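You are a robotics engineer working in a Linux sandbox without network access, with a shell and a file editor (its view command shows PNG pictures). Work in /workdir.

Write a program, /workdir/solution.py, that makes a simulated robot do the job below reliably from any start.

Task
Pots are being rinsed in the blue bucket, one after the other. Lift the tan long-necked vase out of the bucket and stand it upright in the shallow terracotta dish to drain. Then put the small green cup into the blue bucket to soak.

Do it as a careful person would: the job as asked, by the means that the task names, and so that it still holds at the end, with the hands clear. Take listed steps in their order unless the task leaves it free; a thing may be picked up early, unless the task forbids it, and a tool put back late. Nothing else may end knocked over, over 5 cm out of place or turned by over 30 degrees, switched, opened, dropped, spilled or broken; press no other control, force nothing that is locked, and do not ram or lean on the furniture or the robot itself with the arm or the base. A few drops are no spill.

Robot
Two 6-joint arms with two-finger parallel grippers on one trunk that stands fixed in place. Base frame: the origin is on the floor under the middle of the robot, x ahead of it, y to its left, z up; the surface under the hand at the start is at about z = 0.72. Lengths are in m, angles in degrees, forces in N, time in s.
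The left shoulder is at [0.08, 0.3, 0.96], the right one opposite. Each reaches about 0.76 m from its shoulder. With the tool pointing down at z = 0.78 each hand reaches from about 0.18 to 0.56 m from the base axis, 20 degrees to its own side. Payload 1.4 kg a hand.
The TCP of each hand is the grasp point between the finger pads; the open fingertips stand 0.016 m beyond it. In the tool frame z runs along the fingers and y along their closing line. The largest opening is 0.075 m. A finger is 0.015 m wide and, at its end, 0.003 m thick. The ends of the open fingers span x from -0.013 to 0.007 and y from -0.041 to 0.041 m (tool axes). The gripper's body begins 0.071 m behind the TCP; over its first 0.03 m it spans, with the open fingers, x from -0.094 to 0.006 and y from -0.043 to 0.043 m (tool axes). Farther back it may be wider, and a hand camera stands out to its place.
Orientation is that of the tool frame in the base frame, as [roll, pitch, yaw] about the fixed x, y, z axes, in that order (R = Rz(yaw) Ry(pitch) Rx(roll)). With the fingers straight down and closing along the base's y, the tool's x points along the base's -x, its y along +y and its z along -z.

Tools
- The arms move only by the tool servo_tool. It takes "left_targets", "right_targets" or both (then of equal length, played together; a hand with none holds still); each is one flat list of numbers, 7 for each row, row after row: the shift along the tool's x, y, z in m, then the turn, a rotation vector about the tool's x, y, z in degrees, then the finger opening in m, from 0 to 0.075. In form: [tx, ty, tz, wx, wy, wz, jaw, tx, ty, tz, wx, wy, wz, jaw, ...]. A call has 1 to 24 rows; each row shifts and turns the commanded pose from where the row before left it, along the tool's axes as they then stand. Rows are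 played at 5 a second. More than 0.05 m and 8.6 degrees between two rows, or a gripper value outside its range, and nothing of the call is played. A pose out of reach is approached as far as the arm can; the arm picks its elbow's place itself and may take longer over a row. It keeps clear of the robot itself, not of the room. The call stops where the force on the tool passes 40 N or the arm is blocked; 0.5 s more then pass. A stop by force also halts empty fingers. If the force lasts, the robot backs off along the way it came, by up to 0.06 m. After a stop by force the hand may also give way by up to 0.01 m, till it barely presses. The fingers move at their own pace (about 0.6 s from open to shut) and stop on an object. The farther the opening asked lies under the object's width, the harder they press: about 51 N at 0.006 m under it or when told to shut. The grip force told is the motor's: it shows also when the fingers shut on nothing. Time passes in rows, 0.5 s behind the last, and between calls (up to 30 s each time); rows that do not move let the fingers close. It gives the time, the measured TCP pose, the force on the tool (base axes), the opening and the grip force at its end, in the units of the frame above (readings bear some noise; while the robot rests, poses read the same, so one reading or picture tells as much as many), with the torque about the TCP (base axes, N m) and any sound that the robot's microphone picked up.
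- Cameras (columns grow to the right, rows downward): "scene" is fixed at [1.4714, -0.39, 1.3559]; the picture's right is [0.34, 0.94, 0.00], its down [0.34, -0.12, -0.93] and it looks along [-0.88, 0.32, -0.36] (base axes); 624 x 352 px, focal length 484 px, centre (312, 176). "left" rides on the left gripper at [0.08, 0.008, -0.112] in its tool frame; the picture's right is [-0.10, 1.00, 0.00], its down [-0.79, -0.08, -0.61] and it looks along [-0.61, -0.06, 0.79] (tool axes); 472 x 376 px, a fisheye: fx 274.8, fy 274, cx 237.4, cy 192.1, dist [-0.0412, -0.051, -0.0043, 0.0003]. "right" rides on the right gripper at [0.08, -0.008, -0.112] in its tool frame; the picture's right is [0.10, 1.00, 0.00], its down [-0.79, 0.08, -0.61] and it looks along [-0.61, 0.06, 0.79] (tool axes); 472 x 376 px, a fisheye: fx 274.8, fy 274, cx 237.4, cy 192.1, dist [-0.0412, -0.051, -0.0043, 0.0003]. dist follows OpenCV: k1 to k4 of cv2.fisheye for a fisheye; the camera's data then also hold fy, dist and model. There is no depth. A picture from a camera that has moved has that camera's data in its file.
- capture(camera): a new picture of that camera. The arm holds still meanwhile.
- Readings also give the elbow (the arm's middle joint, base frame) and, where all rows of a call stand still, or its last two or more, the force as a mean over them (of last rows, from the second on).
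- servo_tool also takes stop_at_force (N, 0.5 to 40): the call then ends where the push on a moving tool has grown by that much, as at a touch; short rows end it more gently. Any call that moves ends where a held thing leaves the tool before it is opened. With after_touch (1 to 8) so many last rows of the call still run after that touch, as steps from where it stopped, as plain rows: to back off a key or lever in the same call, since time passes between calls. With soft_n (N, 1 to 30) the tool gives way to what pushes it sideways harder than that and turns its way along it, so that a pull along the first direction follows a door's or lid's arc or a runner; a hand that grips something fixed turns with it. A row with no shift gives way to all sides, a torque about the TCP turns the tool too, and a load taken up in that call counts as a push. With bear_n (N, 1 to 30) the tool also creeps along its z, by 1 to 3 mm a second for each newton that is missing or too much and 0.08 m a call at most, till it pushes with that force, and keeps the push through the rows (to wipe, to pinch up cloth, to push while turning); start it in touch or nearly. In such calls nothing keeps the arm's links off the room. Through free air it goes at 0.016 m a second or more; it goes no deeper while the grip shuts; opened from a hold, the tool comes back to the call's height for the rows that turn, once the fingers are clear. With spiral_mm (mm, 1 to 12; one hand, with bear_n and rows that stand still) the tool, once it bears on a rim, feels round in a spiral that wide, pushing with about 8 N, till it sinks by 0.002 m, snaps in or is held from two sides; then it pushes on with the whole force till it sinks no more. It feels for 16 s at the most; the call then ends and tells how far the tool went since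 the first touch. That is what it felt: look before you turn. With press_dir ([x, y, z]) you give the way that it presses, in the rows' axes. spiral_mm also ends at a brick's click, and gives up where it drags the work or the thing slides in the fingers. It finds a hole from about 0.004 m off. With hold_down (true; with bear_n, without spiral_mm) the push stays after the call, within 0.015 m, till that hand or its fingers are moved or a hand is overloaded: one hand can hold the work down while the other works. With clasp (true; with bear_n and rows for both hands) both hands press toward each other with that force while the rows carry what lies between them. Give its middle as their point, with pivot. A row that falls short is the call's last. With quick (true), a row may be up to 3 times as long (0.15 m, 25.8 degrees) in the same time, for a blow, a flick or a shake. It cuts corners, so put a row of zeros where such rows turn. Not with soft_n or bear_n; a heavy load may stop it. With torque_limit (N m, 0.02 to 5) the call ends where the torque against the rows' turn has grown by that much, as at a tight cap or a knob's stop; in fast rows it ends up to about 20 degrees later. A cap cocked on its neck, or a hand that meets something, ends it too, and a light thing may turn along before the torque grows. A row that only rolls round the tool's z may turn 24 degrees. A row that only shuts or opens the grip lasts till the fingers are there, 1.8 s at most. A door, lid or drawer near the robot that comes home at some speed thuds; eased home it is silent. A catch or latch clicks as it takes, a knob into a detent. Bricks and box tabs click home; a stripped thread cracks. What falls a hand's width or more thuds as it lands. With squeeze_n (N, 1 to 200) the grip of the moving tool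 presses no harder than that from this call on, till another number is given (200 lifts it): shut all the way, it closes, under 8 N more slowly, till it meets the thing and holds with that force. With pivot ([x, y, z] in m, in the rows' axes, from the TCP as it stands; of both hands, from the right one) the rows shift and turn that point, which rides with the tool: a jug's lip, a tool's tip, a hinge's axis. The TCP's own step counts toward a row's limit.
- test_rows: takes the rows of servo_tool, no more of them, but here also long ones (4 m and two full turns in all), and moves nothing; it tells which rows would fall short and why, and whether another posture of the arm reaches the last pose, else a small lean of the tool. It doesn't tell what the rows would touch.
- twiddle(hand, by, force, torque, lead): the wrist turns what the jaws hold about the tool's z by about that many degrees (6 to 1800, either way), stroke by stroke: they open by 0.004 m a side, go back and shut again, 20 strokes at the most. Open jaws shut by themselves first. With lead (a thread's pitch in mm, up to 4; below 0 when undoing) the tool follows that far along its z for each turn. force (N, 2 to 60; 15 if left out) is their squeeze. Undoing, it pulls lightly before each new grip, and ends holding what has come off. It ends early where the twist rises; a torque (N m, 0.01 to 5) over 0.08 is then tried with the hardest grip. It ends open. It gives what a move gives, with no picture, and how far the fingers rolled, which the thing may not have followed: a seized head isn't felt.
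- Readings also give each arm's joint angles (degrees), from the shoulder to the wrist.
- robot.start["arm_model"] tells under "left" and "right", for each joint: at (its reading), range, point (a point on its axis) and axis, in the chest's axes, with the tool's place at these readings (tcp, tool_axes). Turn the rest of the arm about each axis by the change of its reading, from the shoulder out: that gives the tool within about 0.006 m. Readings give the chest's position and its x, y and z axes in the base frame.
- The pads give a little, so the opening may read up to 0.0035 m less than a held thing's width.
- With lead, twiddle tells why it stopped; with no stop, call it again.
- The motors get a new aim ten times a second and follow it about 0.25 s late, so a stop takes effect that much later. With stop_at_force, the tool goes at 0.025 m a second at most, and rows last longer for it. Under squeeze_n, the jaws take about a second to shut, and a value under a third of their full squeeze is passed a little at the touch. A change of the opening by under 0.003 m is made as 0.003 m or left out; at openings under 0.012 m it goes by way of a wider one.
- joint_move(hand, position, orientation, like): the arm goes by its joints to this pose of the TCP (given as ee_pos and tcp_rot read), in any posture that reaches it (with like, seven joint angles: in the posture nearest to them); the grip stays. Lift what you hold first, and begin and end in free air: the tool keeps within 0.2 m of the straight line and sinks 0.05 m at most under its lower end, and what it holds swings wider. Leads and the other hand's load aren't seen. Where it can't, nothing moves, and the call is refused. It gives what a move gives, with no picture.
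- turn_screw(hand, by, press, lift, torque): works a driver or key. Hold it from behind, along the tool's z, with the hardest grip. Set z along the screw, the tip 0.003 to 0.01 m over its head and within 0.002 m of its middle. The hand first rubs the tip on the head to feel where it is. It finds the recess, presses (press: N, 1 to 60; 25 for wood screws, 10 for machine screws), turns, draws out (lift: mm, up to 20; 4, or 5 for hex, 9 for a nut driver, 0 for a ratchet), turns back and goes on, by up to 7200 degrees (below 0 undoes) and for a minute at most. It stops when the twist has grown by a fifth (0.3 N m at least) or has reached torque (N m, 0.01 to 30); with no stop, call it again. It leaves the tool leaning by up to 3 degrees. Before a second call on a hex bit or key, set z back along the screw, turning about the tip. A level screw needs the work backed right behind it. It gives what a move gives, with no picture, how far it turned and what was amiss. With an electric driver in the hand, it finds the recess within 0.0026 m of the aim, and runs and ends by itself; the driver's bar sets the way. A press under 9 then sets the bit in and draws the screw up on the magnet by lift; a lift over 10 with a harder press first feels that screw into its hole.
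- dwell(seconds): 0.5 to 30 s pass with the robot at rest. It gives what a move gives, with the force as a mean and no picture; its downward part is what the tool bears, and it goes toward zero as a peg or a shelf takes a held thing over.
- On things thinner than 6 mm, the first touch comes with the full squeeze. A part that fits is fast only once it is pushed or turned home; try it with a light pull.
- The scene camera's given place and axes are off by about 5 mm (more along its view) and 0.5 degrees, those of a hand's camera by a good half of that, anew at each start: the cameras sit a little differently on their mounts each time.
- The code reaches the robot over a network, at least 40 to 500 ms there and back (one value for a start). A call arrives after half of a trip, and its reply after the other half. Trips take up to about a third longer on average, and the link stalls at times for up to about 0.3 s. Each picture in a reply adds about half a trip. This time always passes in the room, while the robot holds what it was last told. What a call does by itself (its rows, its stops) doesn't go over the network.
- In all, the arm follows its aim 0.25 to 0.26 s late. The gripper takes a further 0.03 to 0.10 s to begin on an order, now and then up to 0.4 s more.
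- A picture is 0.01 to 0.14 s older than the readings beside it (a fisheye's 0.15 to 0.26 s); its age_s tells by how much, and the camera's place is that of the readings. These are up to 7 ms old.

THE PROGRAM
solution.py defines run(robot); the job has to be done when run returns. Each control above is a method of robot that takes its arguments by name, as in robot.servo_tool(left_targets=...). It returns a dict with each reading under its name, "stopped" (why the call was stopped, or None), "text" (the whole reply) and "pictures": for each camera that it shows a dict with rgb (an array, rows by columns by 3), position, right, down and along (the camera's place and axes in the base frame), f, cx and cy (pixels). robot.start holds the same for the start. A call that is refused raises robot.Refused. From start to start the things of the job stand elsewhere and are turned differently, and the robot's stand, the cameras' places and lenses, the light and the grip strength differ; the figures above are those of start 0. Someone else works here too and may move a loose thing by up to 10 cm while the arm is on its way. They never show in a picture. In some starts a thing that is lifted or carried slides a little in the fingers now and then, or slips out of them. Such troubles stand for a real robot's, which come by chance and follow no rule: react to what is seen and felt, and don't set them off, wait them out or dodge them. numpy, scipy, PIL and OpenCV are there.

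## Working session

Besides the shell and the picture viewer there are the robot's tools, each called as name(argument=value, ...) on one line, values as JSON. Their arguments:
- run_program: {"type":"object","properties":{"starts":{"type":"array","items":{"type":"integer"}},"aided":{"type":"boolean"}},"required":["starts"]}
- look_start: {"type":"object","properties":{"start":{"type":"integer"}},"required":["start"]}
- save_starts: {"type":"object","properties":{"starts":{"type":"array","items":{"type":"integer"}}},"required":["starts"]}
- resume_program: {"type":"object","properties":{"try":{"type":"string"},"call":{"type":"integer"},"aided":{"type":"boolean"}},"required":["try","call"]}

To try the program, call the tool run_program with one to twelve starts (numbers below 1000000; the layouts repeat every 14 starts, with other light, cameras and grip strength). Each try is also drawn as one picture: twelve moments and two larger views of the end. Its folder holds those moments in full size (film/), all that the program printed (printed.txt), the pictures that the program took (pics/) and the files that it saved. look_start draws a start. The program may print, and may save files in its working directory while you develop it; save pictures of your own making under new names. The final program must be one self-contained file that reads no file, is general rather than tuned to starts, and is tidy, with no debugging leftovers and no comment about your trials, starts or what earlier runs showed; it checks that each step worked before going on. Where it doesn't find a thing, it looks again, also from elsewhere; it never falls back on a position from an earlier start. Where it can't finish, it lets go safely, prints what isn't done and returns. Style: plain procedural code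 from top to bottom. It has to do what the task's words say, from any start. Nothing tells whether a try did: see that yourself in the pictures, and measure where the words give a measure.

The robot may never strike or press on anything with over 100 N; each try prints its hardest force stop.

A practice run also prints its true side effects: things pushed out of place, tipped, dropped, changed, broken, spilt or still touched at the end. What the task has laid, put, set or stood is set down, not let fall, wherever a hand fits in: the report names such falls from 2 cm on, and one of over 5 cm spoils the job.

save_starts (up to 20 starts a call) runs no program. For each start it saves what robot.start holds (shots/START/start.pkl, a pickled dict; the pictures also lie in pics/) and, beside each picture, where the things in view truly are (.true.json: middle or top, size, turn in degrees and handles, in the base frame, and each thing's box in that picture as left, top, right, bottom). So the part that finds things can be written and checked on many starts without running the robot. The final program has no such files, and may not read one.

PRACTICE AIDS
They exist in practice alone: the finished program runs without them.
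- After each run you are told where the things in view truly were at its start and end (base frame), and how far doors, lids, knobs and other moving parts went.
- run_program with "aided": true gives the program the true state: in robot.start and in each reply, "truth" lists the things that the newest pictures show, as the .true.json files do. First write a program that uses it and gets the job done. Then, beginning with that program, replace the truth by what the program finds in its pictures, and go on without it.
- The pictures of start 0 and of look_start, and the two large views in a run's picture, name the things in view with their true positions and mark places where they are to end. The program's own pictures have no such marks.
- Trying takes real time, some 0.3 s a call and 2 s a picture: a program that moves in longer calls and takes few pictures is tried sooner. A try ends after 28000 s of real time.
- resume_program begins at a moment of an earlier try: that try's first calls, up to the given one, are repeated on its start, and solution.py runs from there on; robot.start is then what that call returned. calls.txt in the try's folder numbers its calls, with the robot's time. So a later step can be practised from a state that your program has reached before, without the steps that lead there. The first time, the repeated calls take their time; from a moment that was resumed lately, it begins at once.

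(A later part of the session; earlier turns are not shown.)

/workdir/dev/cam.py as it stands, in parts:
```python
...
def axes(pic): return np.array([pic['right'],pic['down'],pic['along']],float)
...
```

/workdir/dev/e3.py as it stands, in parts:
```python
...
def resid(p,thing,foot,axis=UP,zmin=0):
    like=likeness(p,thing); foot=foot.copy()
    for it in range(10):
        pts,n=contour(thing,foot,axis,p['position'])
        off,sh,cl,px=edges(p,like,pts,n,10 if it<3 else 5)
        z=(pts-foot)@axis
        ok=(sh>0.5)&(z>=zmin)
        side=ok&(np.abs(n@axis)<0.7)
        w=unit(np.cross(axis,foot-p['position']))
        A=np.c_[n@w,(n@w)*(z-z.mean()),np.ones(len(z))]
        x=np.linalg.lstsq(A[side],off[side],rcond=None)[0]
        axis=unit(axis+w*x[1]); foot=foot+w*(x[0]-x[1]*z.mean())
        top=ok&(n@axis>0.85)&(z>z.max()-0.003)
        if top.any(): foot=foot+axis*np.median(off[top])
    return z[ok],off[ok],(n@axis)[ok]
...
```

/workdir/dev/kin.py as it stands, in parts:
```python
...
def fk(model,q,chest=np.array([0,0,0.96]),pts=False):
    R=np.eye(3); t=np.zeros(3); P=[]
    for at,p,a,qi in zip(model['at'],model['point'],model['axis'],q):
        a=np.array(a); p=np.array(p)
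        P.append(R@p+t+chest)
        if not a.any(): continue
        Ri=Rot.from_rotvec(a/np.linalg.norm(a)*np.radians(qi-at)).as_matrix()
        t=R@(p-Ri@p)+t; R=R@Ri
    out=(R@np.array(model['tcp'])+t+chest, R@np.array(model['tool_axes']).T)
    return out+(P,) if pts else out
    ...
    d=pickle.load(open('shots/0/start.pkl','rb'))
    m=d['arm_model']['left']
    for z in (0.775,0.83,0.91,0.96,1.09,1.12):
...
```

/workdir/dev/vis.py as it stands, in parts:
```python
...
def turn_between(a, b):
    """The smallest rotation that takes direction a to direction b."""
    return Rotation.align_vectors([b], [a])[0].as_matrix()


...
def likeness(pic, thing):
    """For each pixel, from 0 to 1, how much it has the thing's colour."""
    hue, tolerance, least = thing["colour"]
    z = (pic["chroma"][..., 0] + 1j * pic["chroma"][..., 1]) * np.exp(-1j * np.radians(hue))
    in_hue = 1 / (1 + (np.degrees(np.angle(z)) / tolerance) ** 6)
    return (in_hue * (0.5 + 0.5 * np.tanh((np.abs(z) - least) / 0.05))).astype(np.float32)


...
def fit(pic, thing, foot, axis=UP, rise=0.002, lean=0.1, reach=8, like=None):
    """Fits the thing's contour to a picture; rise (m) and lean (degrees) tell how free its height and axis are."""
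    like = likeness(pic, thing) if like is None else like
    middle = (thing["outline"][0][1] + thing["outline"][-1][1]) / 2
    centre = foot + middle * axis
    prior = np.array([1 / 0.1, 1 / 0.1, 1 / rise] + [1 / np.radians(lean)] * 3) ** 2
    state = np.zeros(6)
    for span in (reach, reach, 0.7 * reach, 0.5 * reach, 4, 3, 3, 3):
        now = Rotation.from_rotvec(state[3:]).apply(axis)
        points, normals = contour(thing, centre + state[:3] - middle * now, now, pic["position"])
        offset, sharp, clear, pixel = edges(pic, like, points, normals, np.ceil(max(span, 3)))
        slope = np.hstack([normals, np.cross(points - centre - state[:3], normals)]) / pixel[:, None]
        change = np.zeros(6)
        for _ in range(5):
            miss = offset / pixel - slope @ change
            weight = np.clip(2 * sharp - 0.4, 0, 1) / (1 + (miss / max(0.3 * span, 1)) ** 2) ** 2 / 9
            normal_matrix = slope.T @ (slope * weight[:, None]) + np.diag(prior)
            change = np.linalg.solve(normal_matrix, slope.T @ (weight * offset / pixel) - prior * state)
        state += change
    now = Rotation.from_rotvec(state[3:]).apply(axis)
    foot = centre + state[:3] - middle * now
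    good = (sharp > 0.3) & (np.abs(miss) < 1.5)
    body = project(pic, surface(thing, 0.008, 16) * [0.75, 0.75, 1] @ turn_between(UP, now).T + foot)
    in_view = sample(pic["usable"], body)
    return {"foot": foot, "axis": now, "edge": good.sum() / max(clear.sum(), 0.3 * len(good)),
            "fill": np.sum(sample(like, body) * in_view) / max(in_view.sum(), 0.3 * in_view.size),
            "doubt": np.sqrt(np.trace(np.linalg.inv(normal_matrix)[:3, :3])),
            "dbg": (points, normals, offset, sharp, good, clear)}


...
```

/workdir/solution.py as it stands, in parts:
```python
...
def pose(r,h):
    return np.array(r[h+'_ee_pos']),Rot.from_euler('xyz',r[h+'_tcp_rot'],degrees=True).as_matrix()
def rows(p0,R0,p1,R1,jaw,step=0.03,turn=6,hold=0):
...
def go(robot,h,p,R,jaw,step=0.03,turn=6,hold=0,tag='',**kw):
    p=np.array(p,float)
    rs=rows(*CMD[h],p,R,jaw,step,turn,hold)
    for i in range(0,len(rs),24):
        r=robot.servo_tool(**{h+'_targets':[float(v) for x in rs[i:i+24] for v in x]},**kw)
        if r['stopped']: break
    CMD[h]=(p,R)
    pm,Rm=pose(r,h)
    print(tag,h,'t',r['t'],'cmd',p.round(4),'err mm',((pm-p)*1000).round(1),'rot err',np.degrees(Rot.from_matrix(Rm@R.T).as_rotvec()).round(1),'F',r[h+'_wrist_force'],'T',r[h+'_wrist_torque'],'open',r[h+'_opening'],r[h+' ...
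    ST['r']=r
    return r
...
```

```bash
cd /workdir; cat > dev/main.py <<'EOF'
"""Stands the vase from the bucket in the dish, then sets the cup down in the bucket."""
import cv2
import numpy as np
from scipy.ndimage import maximum_filter
from scipy.spatial.transform import Rotation

UP = np.array([0.0, 0.0, 1.0])
TABLE = 0.72
OPEN = 0.075

# The things are all round. Each has an outline (radius, height over its foot) and a colour: the hue,
# hue tolerance and least saturation of (log R/G, log B/G), taken against the table's colour.
BUCKET = {"outline": [(0.056, 0.0), (0.067, 0.125), (0.0695, 0.15)], "colour": (139, 35, 0.18), "floor": 0.004}
DISH = {"outline": [(0.074, 0.0), (0.094, 0.035), (0.093, 0.04)], "colour": (-46, 13, 0.22), "floor": 0.007}
CUP = {"outline": [(0.0215, 0.0), (0.0248, 0.01), (0.0247, 0.059), (0.023, 0.062)], "colour": (-98, 12, 0.2)}
VASE = {"outline": [(0.034, 0.0), (0.0485, 0.02), (0.055, 0.042), (0.056, 0.072), (0.034, 0.096), (0.0215, 0.108),
                    (0.019, 0.12), (0.0186, 0.145), (0.0159, 0.175), (0.016, 0.198), (0.0192, 0.203), (0.018, 0.208)],
        "colour": (-49, 16, 0.18)}
NECK = {"outline": VASE["outline"][-5:], "colour": VASE["colour"], "part": True}

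# Corners of one finger (tool axes; y counts outward from its pad) and of the gripper's body.
FINGER = [(-0.008, 0, 0.018), (0.002, 0, 0.018), (0.002, 0.004, 0.018), (0.004, 0.04, -0.056), (0.006, 0, -0.066),
          (-0.07, 0, -0.066), (-0.07, 0.036, -0.066)]
BODY = [(x, y, z) for x in (-0.094, 0.008) for y in (-0.047, 0.047) for z in (-0.066, -0.16)]

VASE_GRIP = 0.17    # height of the grip over the vase's foot: on the neck, under the lip
VASE_TILT = 60      # tilt of the fingers from straight down
CUP_GRIP = 0.058    # near the rim, so that the cup reaches the bucket's floor
CUP_TILT = 38       # at this tilt the fingers' bases and the camera's bracket let the hand deepest into the bucket
CUP_AHEAD = 0.004   # how far the cup's axis lies ahead of the TCP
IN_BUCKET = 0.016   # how far the TCP lies beyond the bucket's axis, to make room for the gripper's body


# ---------------------------------------------------------------- geometry

def unit(v):
    return v / (np.linalg.norm(v, axis=-1, keepdims=True) + 1e-12)


def apart(a, b):
    """The level distance between two places."""
    return np.linalg.norm(a[:2] - b[:2])


def at_height(place, z):
    return np.array([place[0], place[1], z])


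def turn_between(a, b):
    """The smallest rotation that takes direction a to direction b."""
    return Rotation.align_vectors([b], [a])[0].as_matrix()


def attitude(ahead, tilt):
    """Tool axes with the fingers tilted from straight down toward a level direction, closing level."""
    along = ahead * np.sin(np.radians(tilt)) - UP * np.cos(np.radians(tilt))
    across = np.cross(UP, ahead)
    return np.column_stack([np.cross(across, along), across, along])


def outward(arm, place):
    """The level direction from the arm's base to a place."""
    return unit(at_height(place - arm["base"], 0))


def reaches(arm, position, rotation):
    wrist = position + rotation @ arm["wrist"]
    shoulder = arm["base"] + arm["shoulder_out"] * outward(arm, wrist)
    return np.linalg.norm(wrist - shoulder) < 0.975 * arm["length"]


def tilt_to_reach(arm, places, least):
    """The least tilt, from the given one on, at which the hand reaches all the places."""
    for tilt in range(least, 80):
        if all(reaches(arm, place, attitude(outward(arm, place), tilt)) for place in places):
            break
    return tilt


# ---------------------------------------------------------------- seeing

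def project(pic, points):
    c = (points - pic["position"]) @ pic["axes"].T
    rho = np.hypot(c[..., 0], c[..., 1]) + 1e-12
    angle = np.arctan2(rho, c[..., 2])
    if "dist" in pic:
        s = angle * np.polyval([*pic["dist"][::-1], 1.0], np.minimum(angle, 1.1) ** 2)
    else:
        s = np.tan(np.minimum(angle, 1.5))
    return np.stack([pic["cx"] + pic["f"] * s * c[..., 0] / rho - 0.5,
                     pic["cy"] + pic.get("fy", pic["f"]) * s * c[..., 1] / rho - 0.5], -1)


def sample(image, pixels):
    """An image's values at an (n, m, 2) array of pixels; zero outside it."""
    return cv2.remap(image, pixels.astype(np.float32), None, cv2.INTER_LINEAR)


def prepare(raw, white):
    """A picture with its chromaticity and a mask of the pixels that can be used."""
    pic = dict(raw, rgb=raw["rgb"].astype(np.float32), axes=np.array([raw["right"], raw["down"], raw["along"]]))
    log = np.log(cv2.GaussianBlur(pic["rgb"], (0, 0), 0.7) + 6)
    pic["chroma"] = (log[..., 0] - log[..., 1]) + 1j * (log[..., 2] - log[..., 1]) - white
    pic["usable"] = np.ones(log.shape[:2], np.float32)
    if "dist" in pic:
        rows, columns = np.indices(log.shape[:2])
        pic["usable"][np.hypot(columns - pic["cx"], rows - pic["cy"]) > 0.85 * pic["f"]] = 0
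    return pic


def table_colour(pic):
    """The chromaticity of the bare table: it stands for the colour cast of the camera and the light."""
    xs, ys = np.meshgrid(np.arange(0.33, 0.7, 0.005), np.arange(-0.6, 0.6, 0.005))
    pixels = project(pic, np.stack([xs, ys, np.full_like(xs, TABLE)], -1))
    columns, rows = pixels[sample(pic["usable"], pixels) > 0.99].round().astype(int).T
    seen = pic["chroma"][rows, columns]
    for spread in (0.4, 0.12):
        seen = seen[np.abs(seen - np.median(seen.real) - 1j * np.median(seen.imag)) < spread]
    return seen.mean()


def hide(pic, points):
    """Marks the pixels that the hull of these points covers as unusable."""
    pixels = np.clip(project(pic, points.reshape(-1, 3)), -2000, 2000)
    cv2.fillConvexPoly(pic["usable"], cv2.convexHull(pixels.round().astype(np.int32)), 0)


def gripper_parts(opening):
    """Points all through the gripper's body and its two fingers, in tool axes."""
    fingers = [(np.array(FINGER) + [0, opening / 2, 0]) * [1, side, 1] for side in (-1, 1)]
    return [np.linspace(part[:, None], part[None], 7).reshape(-1, 3) for part in [np.array(BODY)] + fingers]


def likeness(pic, thing):
    """For each pixel, from 0 to 1, how much it has the thing's colour."""
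    hue, tolerance, least = thing["colour"]
    colour = pic["chroma"] * np.exp(-1j * np.radians(hue))
    in_hue = 1 / (1 + (np.degrees(np.angle(colour)) / tolerance) ** 6)
    return (in_hue * (0.5 + 0.5 * np.tanh((np.abs(colour) - least) / 0.05))).astype(np.float32)


def surface(thing, foot, axis=UP, step=0.008, around=16, girth=1.0):
    """Points on the thing, as rings from its foot to its top."""
    corners = np.array(thing["outline"])
    rings = [np.linspace(a, b, int(np.linalg.norm(b - a) / step) + 1, endpoint=False)
             for a, b in zip(corners, corners[1:])]
    bottom = [] if thing.get("part") else [[(0.0, corners[0, 1])]]
    radius, height = np.vstack(bottom + rings + [corners[-1:], [(0.0, corners[-1, 1])]]).T
    circle = np.outer(girth * radius, np.exp(2j * np.pi * np.arange(around) / around))
    points = np.stack([circle.real, circle.imag, np.outer(height, np.ones(around))], -1)
    return points @ turn_between(UP, axis).T + foot


def contour(thing, foot, axis, eye):
    """Points on the thing's contour as the eye sees it, and the outward normals there."""
    grid = surface(thing, foot, axis, 0.003, 96)
    beside = np.roll(grid, -1, 1)
    normal = unit(np.cross(beside[1:] - grid[:-1], grid[1:] - beside[:-1]))
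    facing = np.sum(normal * (eye - grid[:-1]), -1) > 0
    on_ring = facing[1:] != facing[:-1]
    on_side = (facing != np.roll(facing, 1, 1)) & (np.linalg.norm(grid[1:] - grid[:-1], axis=-1) < 0.0031)
    a = np.vstack([grid[1:-1][on_ring], grid[:-1][on_side]])
    b = np.vstack([beside[1:-1][on_ring], grid[1:][on_side]])
    away = np.vstack([(normal[1:] + normal[:-1])[on_ring], normal[on_side]])
    normals = unit(np.cross(b - a, a - eye))
    return (a + b) / 2, normals * np.sign(np.sum(normals * away, -1, keepdims=True))


def edges(pic, like, points, normals, reach):
    """Seeks the edge along each normal; gives its offset (pixels) and sharpness, what is in view, and a pixel's size."""
    pixel = 0.001 / (np.linalg.norm(project(pic, points + 0.001 * normals) - project(pic, points), axis=-1) + 1e-6)
    steps = np.arange(-reach - 4, reach + 4.1, 0.5)
    pixels = project(pic, points[:, None] + normals[:, None] * np.outer(pixel, steps)[..., None])
    values = np.lib.stride_tricks.sliding_window_view(sample(like, pixels), 17, 1)
    clear = np.lib.stride_tricks.sliding_window_view(sample(pic["usable"], pixels) > 0.99, 17, 1).all(-1)
    drop = (values[..., :8].mean(-1) - values[..., 9:].mean(-1)) * clear
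    best = np.argmax(drop * (1 - 0.3 * np.abs(steps[8:-8]) / reach), 1)
    each = np.arange(len(points))
    # The edge lies where the colour is halfway between that inside and that outside.
    rgb = sample(pic["rgb"], pixels)[each[:, None], best[:, None] + np.arange(17)]
    inner, outer = rgb[:, :4].mean(1, keepdims=True), rgb[:, -4:].mean(1, keepdims=True)
    share = np.sum((rgb - outer) * (inner - outer), -1) / (np.sum((inner - outer) ** 2, -1) + 1)
    offset = steps[best + 8] + 0.5 * np.clip(share[:, 4:-4], 0, 1).sum(1) - 2.25
    return offset, drop[each, best], clear[:, clear.shape[1] // 2], pixel


def fit(pic, thing, foot, axis=UP, rise=0.02, lean=3.0):
    """Fits the thing's contour to a picture; rise (m) and lean (degrees) tell how free its height and axis are."""
    like = likeness(pic, thing)
    middle = (thing["outline"][0][1] + thing["outline"][-1][1]) / 2
    centre = foot + middle * axis
    prior = np.array([0.03, 0.03, rise] + [np.radians(lean)] * 3) ** -2.0
    state = np.zeros(6)
    for reach in (10, 10, 7, 5, 4, 3, 3, 3):
        now = Rotation.from_rotvec(state[3:]).apply(axis)
        points, normals = contour(thing, centre + state[:3] - middle * now, now, pic["position"])
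        if len(points) < 10:
            return None
        offset, sharp, clear, pixel = edges(pic, like, points, normals, reach)
        slope = np.hstack([normals, np.cross(points - centre - state[:3], normals)]) / pixel[:, None]
        change = np.zeros(6)
        for _ in range(5):
            miss = offset - slope @ change
            weight = np.clip(2 * sharp - 0.4, 0, 1) / (1 + (miss / max(0.3 * reach, 1.3)) ** 2) ** 2 / 9
            stiffness = slope.T @ (slope * weight[:, None]) + np.diag(prior)
            change = np.linalg.solve(stiffness, slope.T @ (weight * offset) - prior * state)
        state += change
    now = Rotation.from_rotvec(state[3:]).apply(axis)
    foot = centre + state[:3] - middle * now
    body = project(pic, surface(thing, foot, now, girth=0.75))
    in_view = sample(pic["usable"], body)
    return {"foot": foot, "axis": now,
            "edge": np.sum((sharp > 0.3) & (np.abs(miss) < 1.5)) / max(clear.sum(), 0.3 * len(clear)),
            "fill": np.sum(sample(like, body) * in_view) / max(in_view.sum(), 0.3 * in_view.size),
            "doubt": np.sqrt(np.trace(np.linalg.inv(stiffness)[:3, :3]))}


def good(seen):
    return seen is not None and seen["edge"] > 0.33 and seen["fill"] > 0.4 and seen["edge"] + seen["fill"] > 0.85


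def find(pic, thing, near=None, within=0.16, rise=0.02, lean=3.0):
    """Searches a picture for the upright thing, near a place or all over the table; gives its fit, or None."""
    like = likeness(pic, thing) * pic["usable"]
    step = 0.004 if within < 0.06 else 0.01
    low, high = ((0.2, -0.55, TABLE), (0.85, 0.6)) if near is None else (near - [within, within, 0], near + within)
    xs, ys = np.meshgrid(np.arange(low[0], high[0], step), np.arange(low[1], high[1], step))
    feet = np.stack([xs, ys, np.full_like(xs, low[2])], -1).reshape(-1, 3)
    body = surface(thing, np.zeros(3), step=0.015, around=10, girth=0.85).reshape(-1, 3)
    score = sample(like, project(pic, feet[:, None] + body)).mean(1)
    peaks = np.flatnonzero((score == maximum_filter(score.reshape(xs.shape), 7).ravel()) & (score > 0.12))
    fits = []
    for peak in peaks[np.argsort(-score[peaks])][:3]:
        # A partly hidden thing fills many places equally well: its edge decides among them.
        points, normals = (a[::3] for a in contour(thing, feet[peak], UP, pic["position"]))
        shifts = feet[score > 0.08] - feet[peak]
        shifts = shifts[np.linalg.norm(shifts, axis=1) < max(0.05, 1.5 * thing["outline"][-1][0])]
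        inner, outer = (sample(like, project(pic, shifts[:, None] + points + side * 0.7 * step * normals))
                        for side in (-1, 1))
        start = feet[peak] + shifts[np.argmax((inner - 1.5 * outer).sum(1))]
        fits.append(fit(pic, thing, start, rise=rise, lean=lean))
    return max(filter(good, fits), key=lambda seen: seen["edge"] * seen["fill"], default=None)


def scene_picture(job):
    return prepare(job["robot"].capture(camera="scene")["pictures"]["scene"], job["white"])


def hand_picture(arm):
    """A picture from the hand's camera, with the hand's known slant taken out and its own gripper masked."""
    pic = prepare(arm["robot"].capture(camera=arm["name"])["pictures"][arm["name"]], arm["white"])
    upright = arm["rotation"] @ arm["slant"].T @ arm["rotation"].T
    pic["position"] = arm["position"] + upright.T @ (pic["position"] - arm["position"])
    pic["axes"] = pic["axes"] @ upright
    for part in gripper_parts(arm["opening"]):
        hide(pic, part @ arm["rotation"].T + arm["position"])
    return pic


def level_by(arm, pic, seen):
    """Takes a standing thing's axis for the true vertical and corrects the hand's reading, the picture and the fit."""
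    upright = turn_between(seen["axis"], UP)
    arm["slant"] = arm["slant"] @ arm["rotation"].T @ upright @ arm["rotation"]
    arm["rotation"] = upright @ arm["rotation"]
    pic["position"] = arm["position"] + upright @ (pic["position"] - arm["position"])
    pic["axes"] = pic["axes"] @ upright.T
    return arm["position"] + upright @ (seen["foot"] - arm["position"])


def on_table(pic, thing, near=None, within=0.16):
    """Where the scene camera sees the thing's foot, or None."""
    seen = find(pic, thing, near, within, rise=0.002, lean=0.1)
    return seen and seen["foot"]


# ---------------------------------------------------------------- moving

def take_readings(arm, reply):
    name = arm["name"]
    arm["position"] = np.array(reply[name + "_ee_pos"])
    arm["rotation"] = Rotation.from_euler("xyz", reply[name + "_tcp_rot"], degrees=True).as_matrix() @ arm["slant"]
    arm["opening"] = reply[name + "_opening"]


def play(arm, rows):
    """Plays rows; tells whether they all ran."""
    for first in range(0, len(rows), 24):
        targets = [float(value) for row in rows[first:first + 24] for value in (*row, arm["jaw"])]
        reply = arm["robot"].servo_tool(**{arm["name"] + "_targets": targets})
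        take_readings(arm, reply)
        if reply["stopped"]:
            arm["aim"] = arm["position"], arm["rotation"] @ arm["slant"].T
            return False
    return True


def command(arm, position, rotation, pace=0.04):
    """Takes the commanded pose along a straight line, easing in and out, by at most pace (m) a row."""
    start, start_rotation = arm["aim"]
    turn = Rotation.from_matrix(start_rotation.T @ rotation).as_rotvec()
    count = int(1.5 * max(np.linalg.norm(position - start) / pace, np.linalg.norm(turn) / (3.2 * pace))) + 1
    share = np.linspace(0, 1, count + 1)
    share = share * share * (3 - 2 * share)
    rows = [[*(Rotation.from_rotvec(-a * turn).apply(start_rotation.T @ (position - start)) * (b - a)),
             *np.degrees(turn * (b - a))] for a, b in zip(share, share[1:])]
    arm["aim"] = position, rotation
    return play(arm, rows + [[0] * 6])


def move(arm, position, rotation, pace=0.04):
    """Shifts the command by what the hand still lacks of a pose, which carries the soft arm's sag along."""
    turn = rotation @ arm["rotation"].T
    return command(arm, position + turn @ (arm["aim"][0] - arm["position"]), turn @ arm["aim"][1], pace)


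def settle(arm, position, rotation, tolerance=0.002, pace=0.04):
    """Moves to a pose and corrects for friction and sag; it does not push on against something in the way."""
    for _ in range(6):
        if not move(arm, position, rotation, pace):
            return False
        miss = np.linalg.norm(position - arm["position"])
        if miss < tolerance or miss > 0.03:
            break
    return miss < tolerance + 0.005


def set_jaw(arm, opening):
    arm["jaw"] = opening
    play(arm, [[0] * 6] * 4)


def holds(arm):
    return arm["jaw"] == 0 and arm["opening"] > 0.02


def rise_to(arm, z, pace=0.04):
    if arm["position"][2] < z:
        move(arm, at_height(arm["position"], z), arm["rotation"], pace)


def travel(arm, position, rotation, over):
    """Goes to a pose, crossing the table no lower than the given height."""
    if apart(position, arm["position"]) > 0.04:
        rise_to(arm, over)
        if position[2] < over:
            move(arm, at_height(position, over), rotation)
    settle(arm, position, rotation, 0.006)


def park(arm):
    """Withdraws the hand upward and toward its own side."""
    rise_to(arm, 0.99)
    ahead = unit(np.array([1.0, 0.3 * np.sign(arm["base"][1]), 0.0]))
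    move(arm, at_height(arm["base"] + 0.25 * ahead, 1.02), attitude(ahead, 35))


def approach(arm, foot, look, grasp_pose, stages):
    """Closes in on a thing stage by stage, looking anew at each; gives its foot once the fingers are round it.

    A stage tells how far back from the grasp and how far over it the hand stops, and how much less it tilts there.
    """
    stage = 0
    for _ in range(12):
        position, ahead, tilt = grasp_pose(foot)
        back, over, less = stages[stage]
        stop = position - back * ahead + over * UP, attitude(ahead, tilt - less)
        if stage == 0:
            travel(arm, *stop, over=stop[0][2])
        else:
            settle(arm, *stop, pace=0.02)
        seen = look(foot)
        if seen is None or apart(seen, foot) > (0.04 if stage == 0 else 0.02):
            rise_to(arm, position[2] + stages[0][1])
            if seen is None:
                return None
            stage = 0
        elif stage < len(stages) - 1:
            stage += 1
        elif np.linalg.norm(grasp_pose(seen)[0] - arm["position"]) < 0.004:
            return seen
        foot = seen
    return None


# ---------------------------------------------------------------- the vase

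def grasp_vase(job, vase, dish):
    """Closes the left hand on the vase's neck; gives the place of its foot, or None."""
    arm = job["left"]

    def look(foot):
        pic = hand_picture(arm)
        bucket = find(pic, BUCKET, foot - BUCKET["floor"] * UP)
        if bucket is not None and bucket["doubt"] < 0.006:
            job["bucket"] = level_by(arm, pic, bucket)
            foot = job["bucket"] + BUCKET["floor"] * UP
        neck = find(pic, NECK, foot, 0.03, rise=0.01)
        return neck and neck["foot"] + VASE_GRIP * (neck["axis"] - UP)

    def grasp_pose(foot):
        position = foot + VASE_GRIP * UP
        tilt = tilt_to_reach(arm, [at_height(place, position[2] + 0.19) for place in (foot, dish)], VASE_TILT)
        return position, outward(arm, foot), tilt

    set_jaw(arm, OPEN)
    vase = approach(arm, vase, look, grasp_pose, [(0.09, 0.085, 15), (0.05, 0.02, 0), (0.0, 0.0, 0)])
    if vase is not None:
        set_jaw(arm, 0)
    return vase if holds(arm) else None


def lift_vase(arm, z):
    """Lifts straight up in short steps, so that the arm's sag does not drag the vase along the bucket."""
    start, rotation = arm["position"], arm["rotation"]
    for _ in range(40):
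        height = arm["position"][2]
        if height > z - 0.004 or not holds(arm):
            break
        move(arm, at_height(start, min(z, height + (0.008 if height < start[2] + 0.012 else 0.025))), rotation, 0.015)
    return holds(arm) and arm["position"][2] > z - 0.01


def lower_until_borne(arm, place, rotation, lowest):
    """Lowers the hand over a place in short steps until its load is borne from below."""
    for _ in range(25):
        if not holds(arm) or arm["position"][2] < lowest:
            return False
        if arm["aim"][0][2] < arm["position"][2] - 0.005:
            return True
        move(arm, at_height(place, arm["position"][2] - 0.005), rotation, 0.015)
    return False


def stand_vase(job, vase, dish):
    """Carries the held vase from where it stands to the dish and stands it there."""
    arm = job["left"]
    grip = arm["position"][2] - vase[2]
    ahead = outward(arm, vase)
    tilt = np.degrees(np.arccos(-arm["rotation"][2, 2]))
    high = job["bucket"][2] + 0.15 + 0.03 + grip
    if not lift_vase(arm, high):
        return False
    for z in (high, high, vase[2] + 0.06 + grip, vase[2] + 0.06 + grip):
        rotation = attitude(outward(arm, dish), tilt)
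        settle(arm, at_height(dish, z), rotation, 0.005, 0.02)
        if not holds(arm):
            return False
        pic = scene_picture(job)
        hide(pic, surface(VASE, arm["position"] - grip * UP - job["scene_error"], girth=1.25))
        seen = on_table(pic, DISH, at_height(dish, TABLE))
        if seen is not None:
            dish = seen + job["scene_error"]
    settle(arm, at_height(dish, vase[2] + 0.02 + grip), rotation, 0.004, 0.015)
    if not lower_until_borne(arm, dish, rotation, vase[2] + grip - 0.02):
        return False
    set_jaw(arm, OPEN)
    move(arm, arm["position"] + 0.09 * UP - 0.04 * outward(arm, dish), rotation, 0.02)
    return True


# ---------------------------------------------------------------- the cup

def grasp_cup(job, cup):
    arm = job["right"]

    def look(foot):
        pic = hand_picture(arm)
        seen = find(pic, CUP, foot, 0.03) or find(pic, CUP, foot)
        return seen and level_by(arm, pic, seen)

    def grasp_pose(foot):
        ahead = outward(arm, foot)
        position = foot + CUP_GRIP * UP - CUP_AHEAD * ahead
        return position, ahead, tilt_to_reach(arm, [position], CUP_TILT)

    set_jaw(arm, OPEN)
    cup = approach(arm, cup, look, grasp_pose, [(0.07, 0.12, 10), (0.015, 0.04, 0), (0.0, 0.0, 0)])
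    if cup is not None:
        set_jaw(arm, 0)
    return cup if holds(arm) else None


def sink_cup(job, cup, bucket):
    arm = job["right"]
    hang = arm["rotation"].T @ (cup - arm["position"])
    tilt = np.degrees(np.arccos(-arm["rotation"][2, 2]))
    lifted = at_height(arm["position"] - 0.04 * outward(arm, cup), TABLE + 0.25)
    move(arm, arm["position"] + 0.03 * UP, arm["rotation"], 0.015)
    settle(arm, lifted, attitude(outward(arm, cup), tilt_to_reach(arm, [lifted], CUP_TILT)), 0.01, 0.03)
    stage = 0
    stages = [(0.06, 0.24), (0.0, 0.225), (0.0, 0.165)]
    for _ in range(10):
        back, over = stages[stage]
        ahead = outward(arm, bucket)
        position = bucket + (IN_BUCKET - back) * ahead + over * UP
        settle(arm, position, attitude(ahead, tilt_to_reach(arm, [position], CUP_TILT)), 0.002 if stage else 0.006, 0.03)
        if not holds(arm):
            return False
        pic = hand_picture(arm)
        held = fit(pic, CUP, arm["position"] + arm["rotation"] @ hang)
        hang = arm["rotation"].T @ (held["foot"] - arm["position"])
        hide(pic, surface(CUP, held["foot"], held["axis"], girth=1.1))
        seen = find(pic, BUCKET, bucket)
        if seen is None:
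            return False
        seen = level_by(arm, pic, seen) - hang[1] * arm["rotation"][:, 1]
        moved, bucket = apart(seen, bucket), seen
        if moved < (0.04, 0.01, 0.003)[stage]:
            if stage == 2:
                break
            stage += 1
    ahead = outward(arm, bucket)
    place = bucket + IN_BUCKET * ahead
    rotation = attitude(ahead, tilt_to_reach(arm, [place + 0.08 * UP], CUP_TILT))
    floor = bucket[2] + BUCKET["floor"] - (rotation @ hang)[2]
    for over in (0.07, 0.045, 0.025, 0.012):
        settle(arm, at_height(place, floor + over), rotation, 0.002, 0.015)
    for _ in range(8):
        before = arm["position"][2]
        move(arm, at_height(place, before - 0.004), rotation, 0.015)
        if before - arm["position"][2] < 0.0015 or arm["position"][2] < floor - 0.004:
            break
    if not holds(arm):
        return False
    set_jaw(arm, arm["opening"] + 0.006)
    for over in (0.008, 0.02, 0.04, 0.08, 0.17):
        move(arm, at_height(place, floor + over), rotation, 0.02)
    return True


# ---------------------------------------------------------------- the job

def new_arm(robot, name):
    start = robot.start
    model = start["arm_model"][name]
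    base, shoulder, _, elbow, wrist = np.array(model["point"][:5])
    arm = {"robot": robot, "name": name, "jaw": OPEN, "slant": np.eye(3),
           "base": at_height(base, shoulder[2]) + start["chest position"], "shoulder_out": apart(shoulder, base),
           "length": np.linalg.norm(elbow - shoulder) + np.linalg.norm(wrist - elbow),
           "wrist": np.array(model["tool_axes"]) @ (wrist - model["tcp"])}
    take_readings(arm, start)
    arm["aim"] = arm["position"], arm["rotation"]
    pic = prepare(start["pictures"][name], 0)
    for part in gripper_parts(arm["opening"]):
        hide(pic, part @ arm["rotation"].T + arm["position"])
    arm["white"] = table_colour(pic)
    return arm


def run(robot):
    job = {"robot": robot, "left": new_arm(robot, "left"), "right": new_arm(robot, "right"),
           "white": table_colour(prepare(robot.start["pictures"]["scene"], 0)), "scene_error": np.zeros(3)}
    for _ in range(3):
        pic = scene_picture(job)
        bucket, dish = on_table(pic, BUCKET), on_table(pic, DISH)
        vase = grasp_vase(job, bucket + BUCKET["floor"] * UP, dish)
        if vase is None:
            park(job["left"])
            continue
        job["scene_error"] = at_height(job["bucket"] - on_table(scene_picture(job), BUCKET), 0)
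        done = stand_vase(job, vase, dish + job["scene_error"])
        park(job["left"])
        if done:
            break
    for _ in range(3):
        pic = scene_picture(job)
        cup, bucket = on_table(pic, CUP), on_table(pic, BUCKET)
        if cup is None:
            break
        cup = grasp_cup(job, cup + job["scene_error"])
        done = cup is not None and sink_cup(job, cup, bucket + job["scene_error"])
        park(job["right"])
        if done:
            break
EOF
cat > dev/wrap.py <<'EOF'


# ======== development logging (not part of the final program) ========
import pickle as _pk, sys as _sys, traceback as _tb
_LOG=[]; _OUT=[]; _CUR={'pic':None,'T':{}}
_N={'long-necked vase':'vase','small slop tub':'tub','terracotta dish':'dish','green cup':'cup'}
def _chain():
    f=_sys._getframe(2); n=[]
    while f and f.f_code.co_name!='run':
        if not f.f_code.co_name.startswith(('_','<')) and f.f_code.co_name not in ('play','command','move'): n.append(f.f_code.co_name)
        f=f.f_back
    return '/'.join(n[::-1])
def _tr(r):
    s=''
    for t in r.get('truth') or []:
        n=_N.get(t['name'])
        if n:
            v=(tuple(t['centre']),t['tilt'],t['foot_top_z'][0])
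            if _CUR['T'].get(n)!=v: s+=' %s(%.3f %.3f z%.3f t%d)'%(n,*v[0][:2],v[2],v[1])
            _CUR['T'][n]=v
    return s
class _Proxy:
    def __init__(s,r): s.r=r; s.start=r.start; s.Refused=r.Refused; s.n=0; _OUT.append('start'+_tr(r.start))
    def servo_tool(s,**k):
        r=s.r.servo_tool(**k); s.n+=1
        h='left' if 'left_targets' in k else 'right'
        arm=_sys._getframe(1).f_locals.get('arm')
        p=np.array(r[h+'_ee_pos']); b=(arm['aim'][0]-p)*1000 if arm else p*0
        ex=[l for l in r['text'].split('\n') if ':' not in l or not l.startswith(('left','right','t:','chest'))]
        _OUT.append('%3d %5.1f %-44s %s %.3f %.3f %.3f lag %3.0f %3.0f %3.0f o%.4f Fz%.0f%s%s%s'%(s.n,r['t'],_chain(),h[0],*p,*b,r[h+'_opening'],r[h+'_wrist_force'][2],_tr(r),' STOP '+str(r['stopped']) if r['stopped'] else '',' TEXT '+str(ex) if ex else ''))
        return r
    def capture(s,**k):
        r=s.r.capture(**k); s.n+=1; _CUR['n']=s.n; _CUR['cam']=k['camera']
        _OUT.append('%3d       %-44s capture %s%s'%(s.n,_chain(),k['camera'],_tr(r)))
        return r
    def __getattr__(s,a):
        def f(**k):
            r=getattr(s.r,a)(**k); s.n+=1; _OUT.append('%3d %s %s'%(s.n,a,r['text'][:300] if a=='test_rows' else '')); return r
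        return f
def _name(thing):
    return next((k for k,v in globals().items() if v is thing and k.isupper()),'?')
def _wrap(fn):
    def g(pic,thing,*a,**k):
        top=not _CUR.get('in'); _CUR['in']=True
        try: r=fn(pic,thing,*a,**k)
        finally:
            if top: _CUR['in']=False
        if top:
            n=_name(thing); t=_CUR['T'].get({'BUCKET':'tub','NECK':'vase','BELLY':'vase'}.get(n,n.lower()))
            H=thing['outline'][-1][1]
            if r: _OUT.append('            %s %s: %s err %s ax %s e%.2f f%.2f d%.1f'%(fn.__name__,n,r['foot'].round(3),((r['foot']+r['axis']*H/2-t[0])*1000).round() if t else '',np.degrees(r['axis'][:2]).round(1),r['edge'],r['fill'],r['doubt']*1000))
            else: _OUT.append('            %s %s: NONE'%(fn.__name__,n))
            _LOG.append(dict(n=_CUR.get('n'),cam=_CUR.get('cam'),fn=fn.__name__,thing=n,args=(a,k),res=r,truth=dict(_CUR['T']),chain=_chain(),
                pic={x:(y.astype(np.uint8) if x in('rgb','usable') else y) for x,y in pic.items() if x!='chroma'},white=_CUR.get('white')))
        return r
    return g
fit=_wrap(fit); find=_wrap(find)
_prep=prepare
def prepare(raw,white):
    _CUR['white']=white
    return _prep(raw,white)
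_run=run
def run(robot):
    try: _run(_Proxy(robot))
    except Exception:
        _OUT.append(_tb.format_exc()); print(_tb.format_exc()[-600:])
    open('trace.txt','w').write('\n'.join(_OUT)+'\n'); _pk.dump(_LOG,open('log.pkl','wb'))
EOF
cat dev/main.py dev/wrap.py > solution.py; python3 -c "import solution"
```

```text
(no output)
```

run_program(starts=[0], aided=true)

```text
start 0: the program ran to its end; ended at 139 s after 111 calls; force stops 0; side effects: none; picture: runs/006_start0/film.png
truly, at the start (base frame, m): long-necked vase middle [0.439, -0.032, 0.829], turned -90.0 degrees; terracotta dish middle [0.471, 0.285, 0.74], turned -75.0 degrees; green cup middle [0.608, -0.14, 0.751], turned -13.0 degrees; small slop tub middle [0.439, -0.03, 0.795], turned -90.0 degrees; wooden rib middle [0.422, -0.449, 0.723], turned -90.0 degrees; rubber kidney rib middle [0.618, -0.282, 0.723], turned -110.0 degrees; wooden modeling stick middle [0.584, -0.44, 0.724], turned -85.0 degrees; water pail middle [0.728, 0.358, 0.907], turned -90.0 degrees; banding wheel head middle [0.719, -0.47, 0.796], turned to -0.0 degrees (shut 0.0, open 360.0); banding wheel middle [0.719, -0.47, 0.749], turned -90.0 degrees; throwing sponge middle [0.68, -0.04, 0.732]; wheel speed knob middle [0.722, 0.565, 0.836], turned to 0.0 degrees (shut 0.0, open 200.0)
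truly, at the end (base frame, m): long-necked vase middle [0.448, 0.278, 0.831], turned -50.0 degrees; terracotta dish middle [0.471, 0.285, 0.74], turned -75.0 degrees; small slop tub middle [0.435, -0.03, 0.795], turned -88.0 degrees; wooden rib middle [0.422, -0.449, 0.723], turned -90.0 degrees; wooden modeling stick middle [0.584, -0.44, 0.724], turned -85.0 degrees; water pail middle [0.728, 0.358, 0.907], turned -90.0 degrees; rubber kidney rib middle [0.618, -0.282, 0.723], turned -110.0 degrees
truly, parts that move: banding wheel head turns from 0 (shut) to 360 (open) degrees: -0 at the start, -0 to -0 on the way, -0 at the end; wheel speed knob turns from 0 (shut) to 200 (open) degrees: 0 at the start, 0 to 0 on the way, 0 at the end
```

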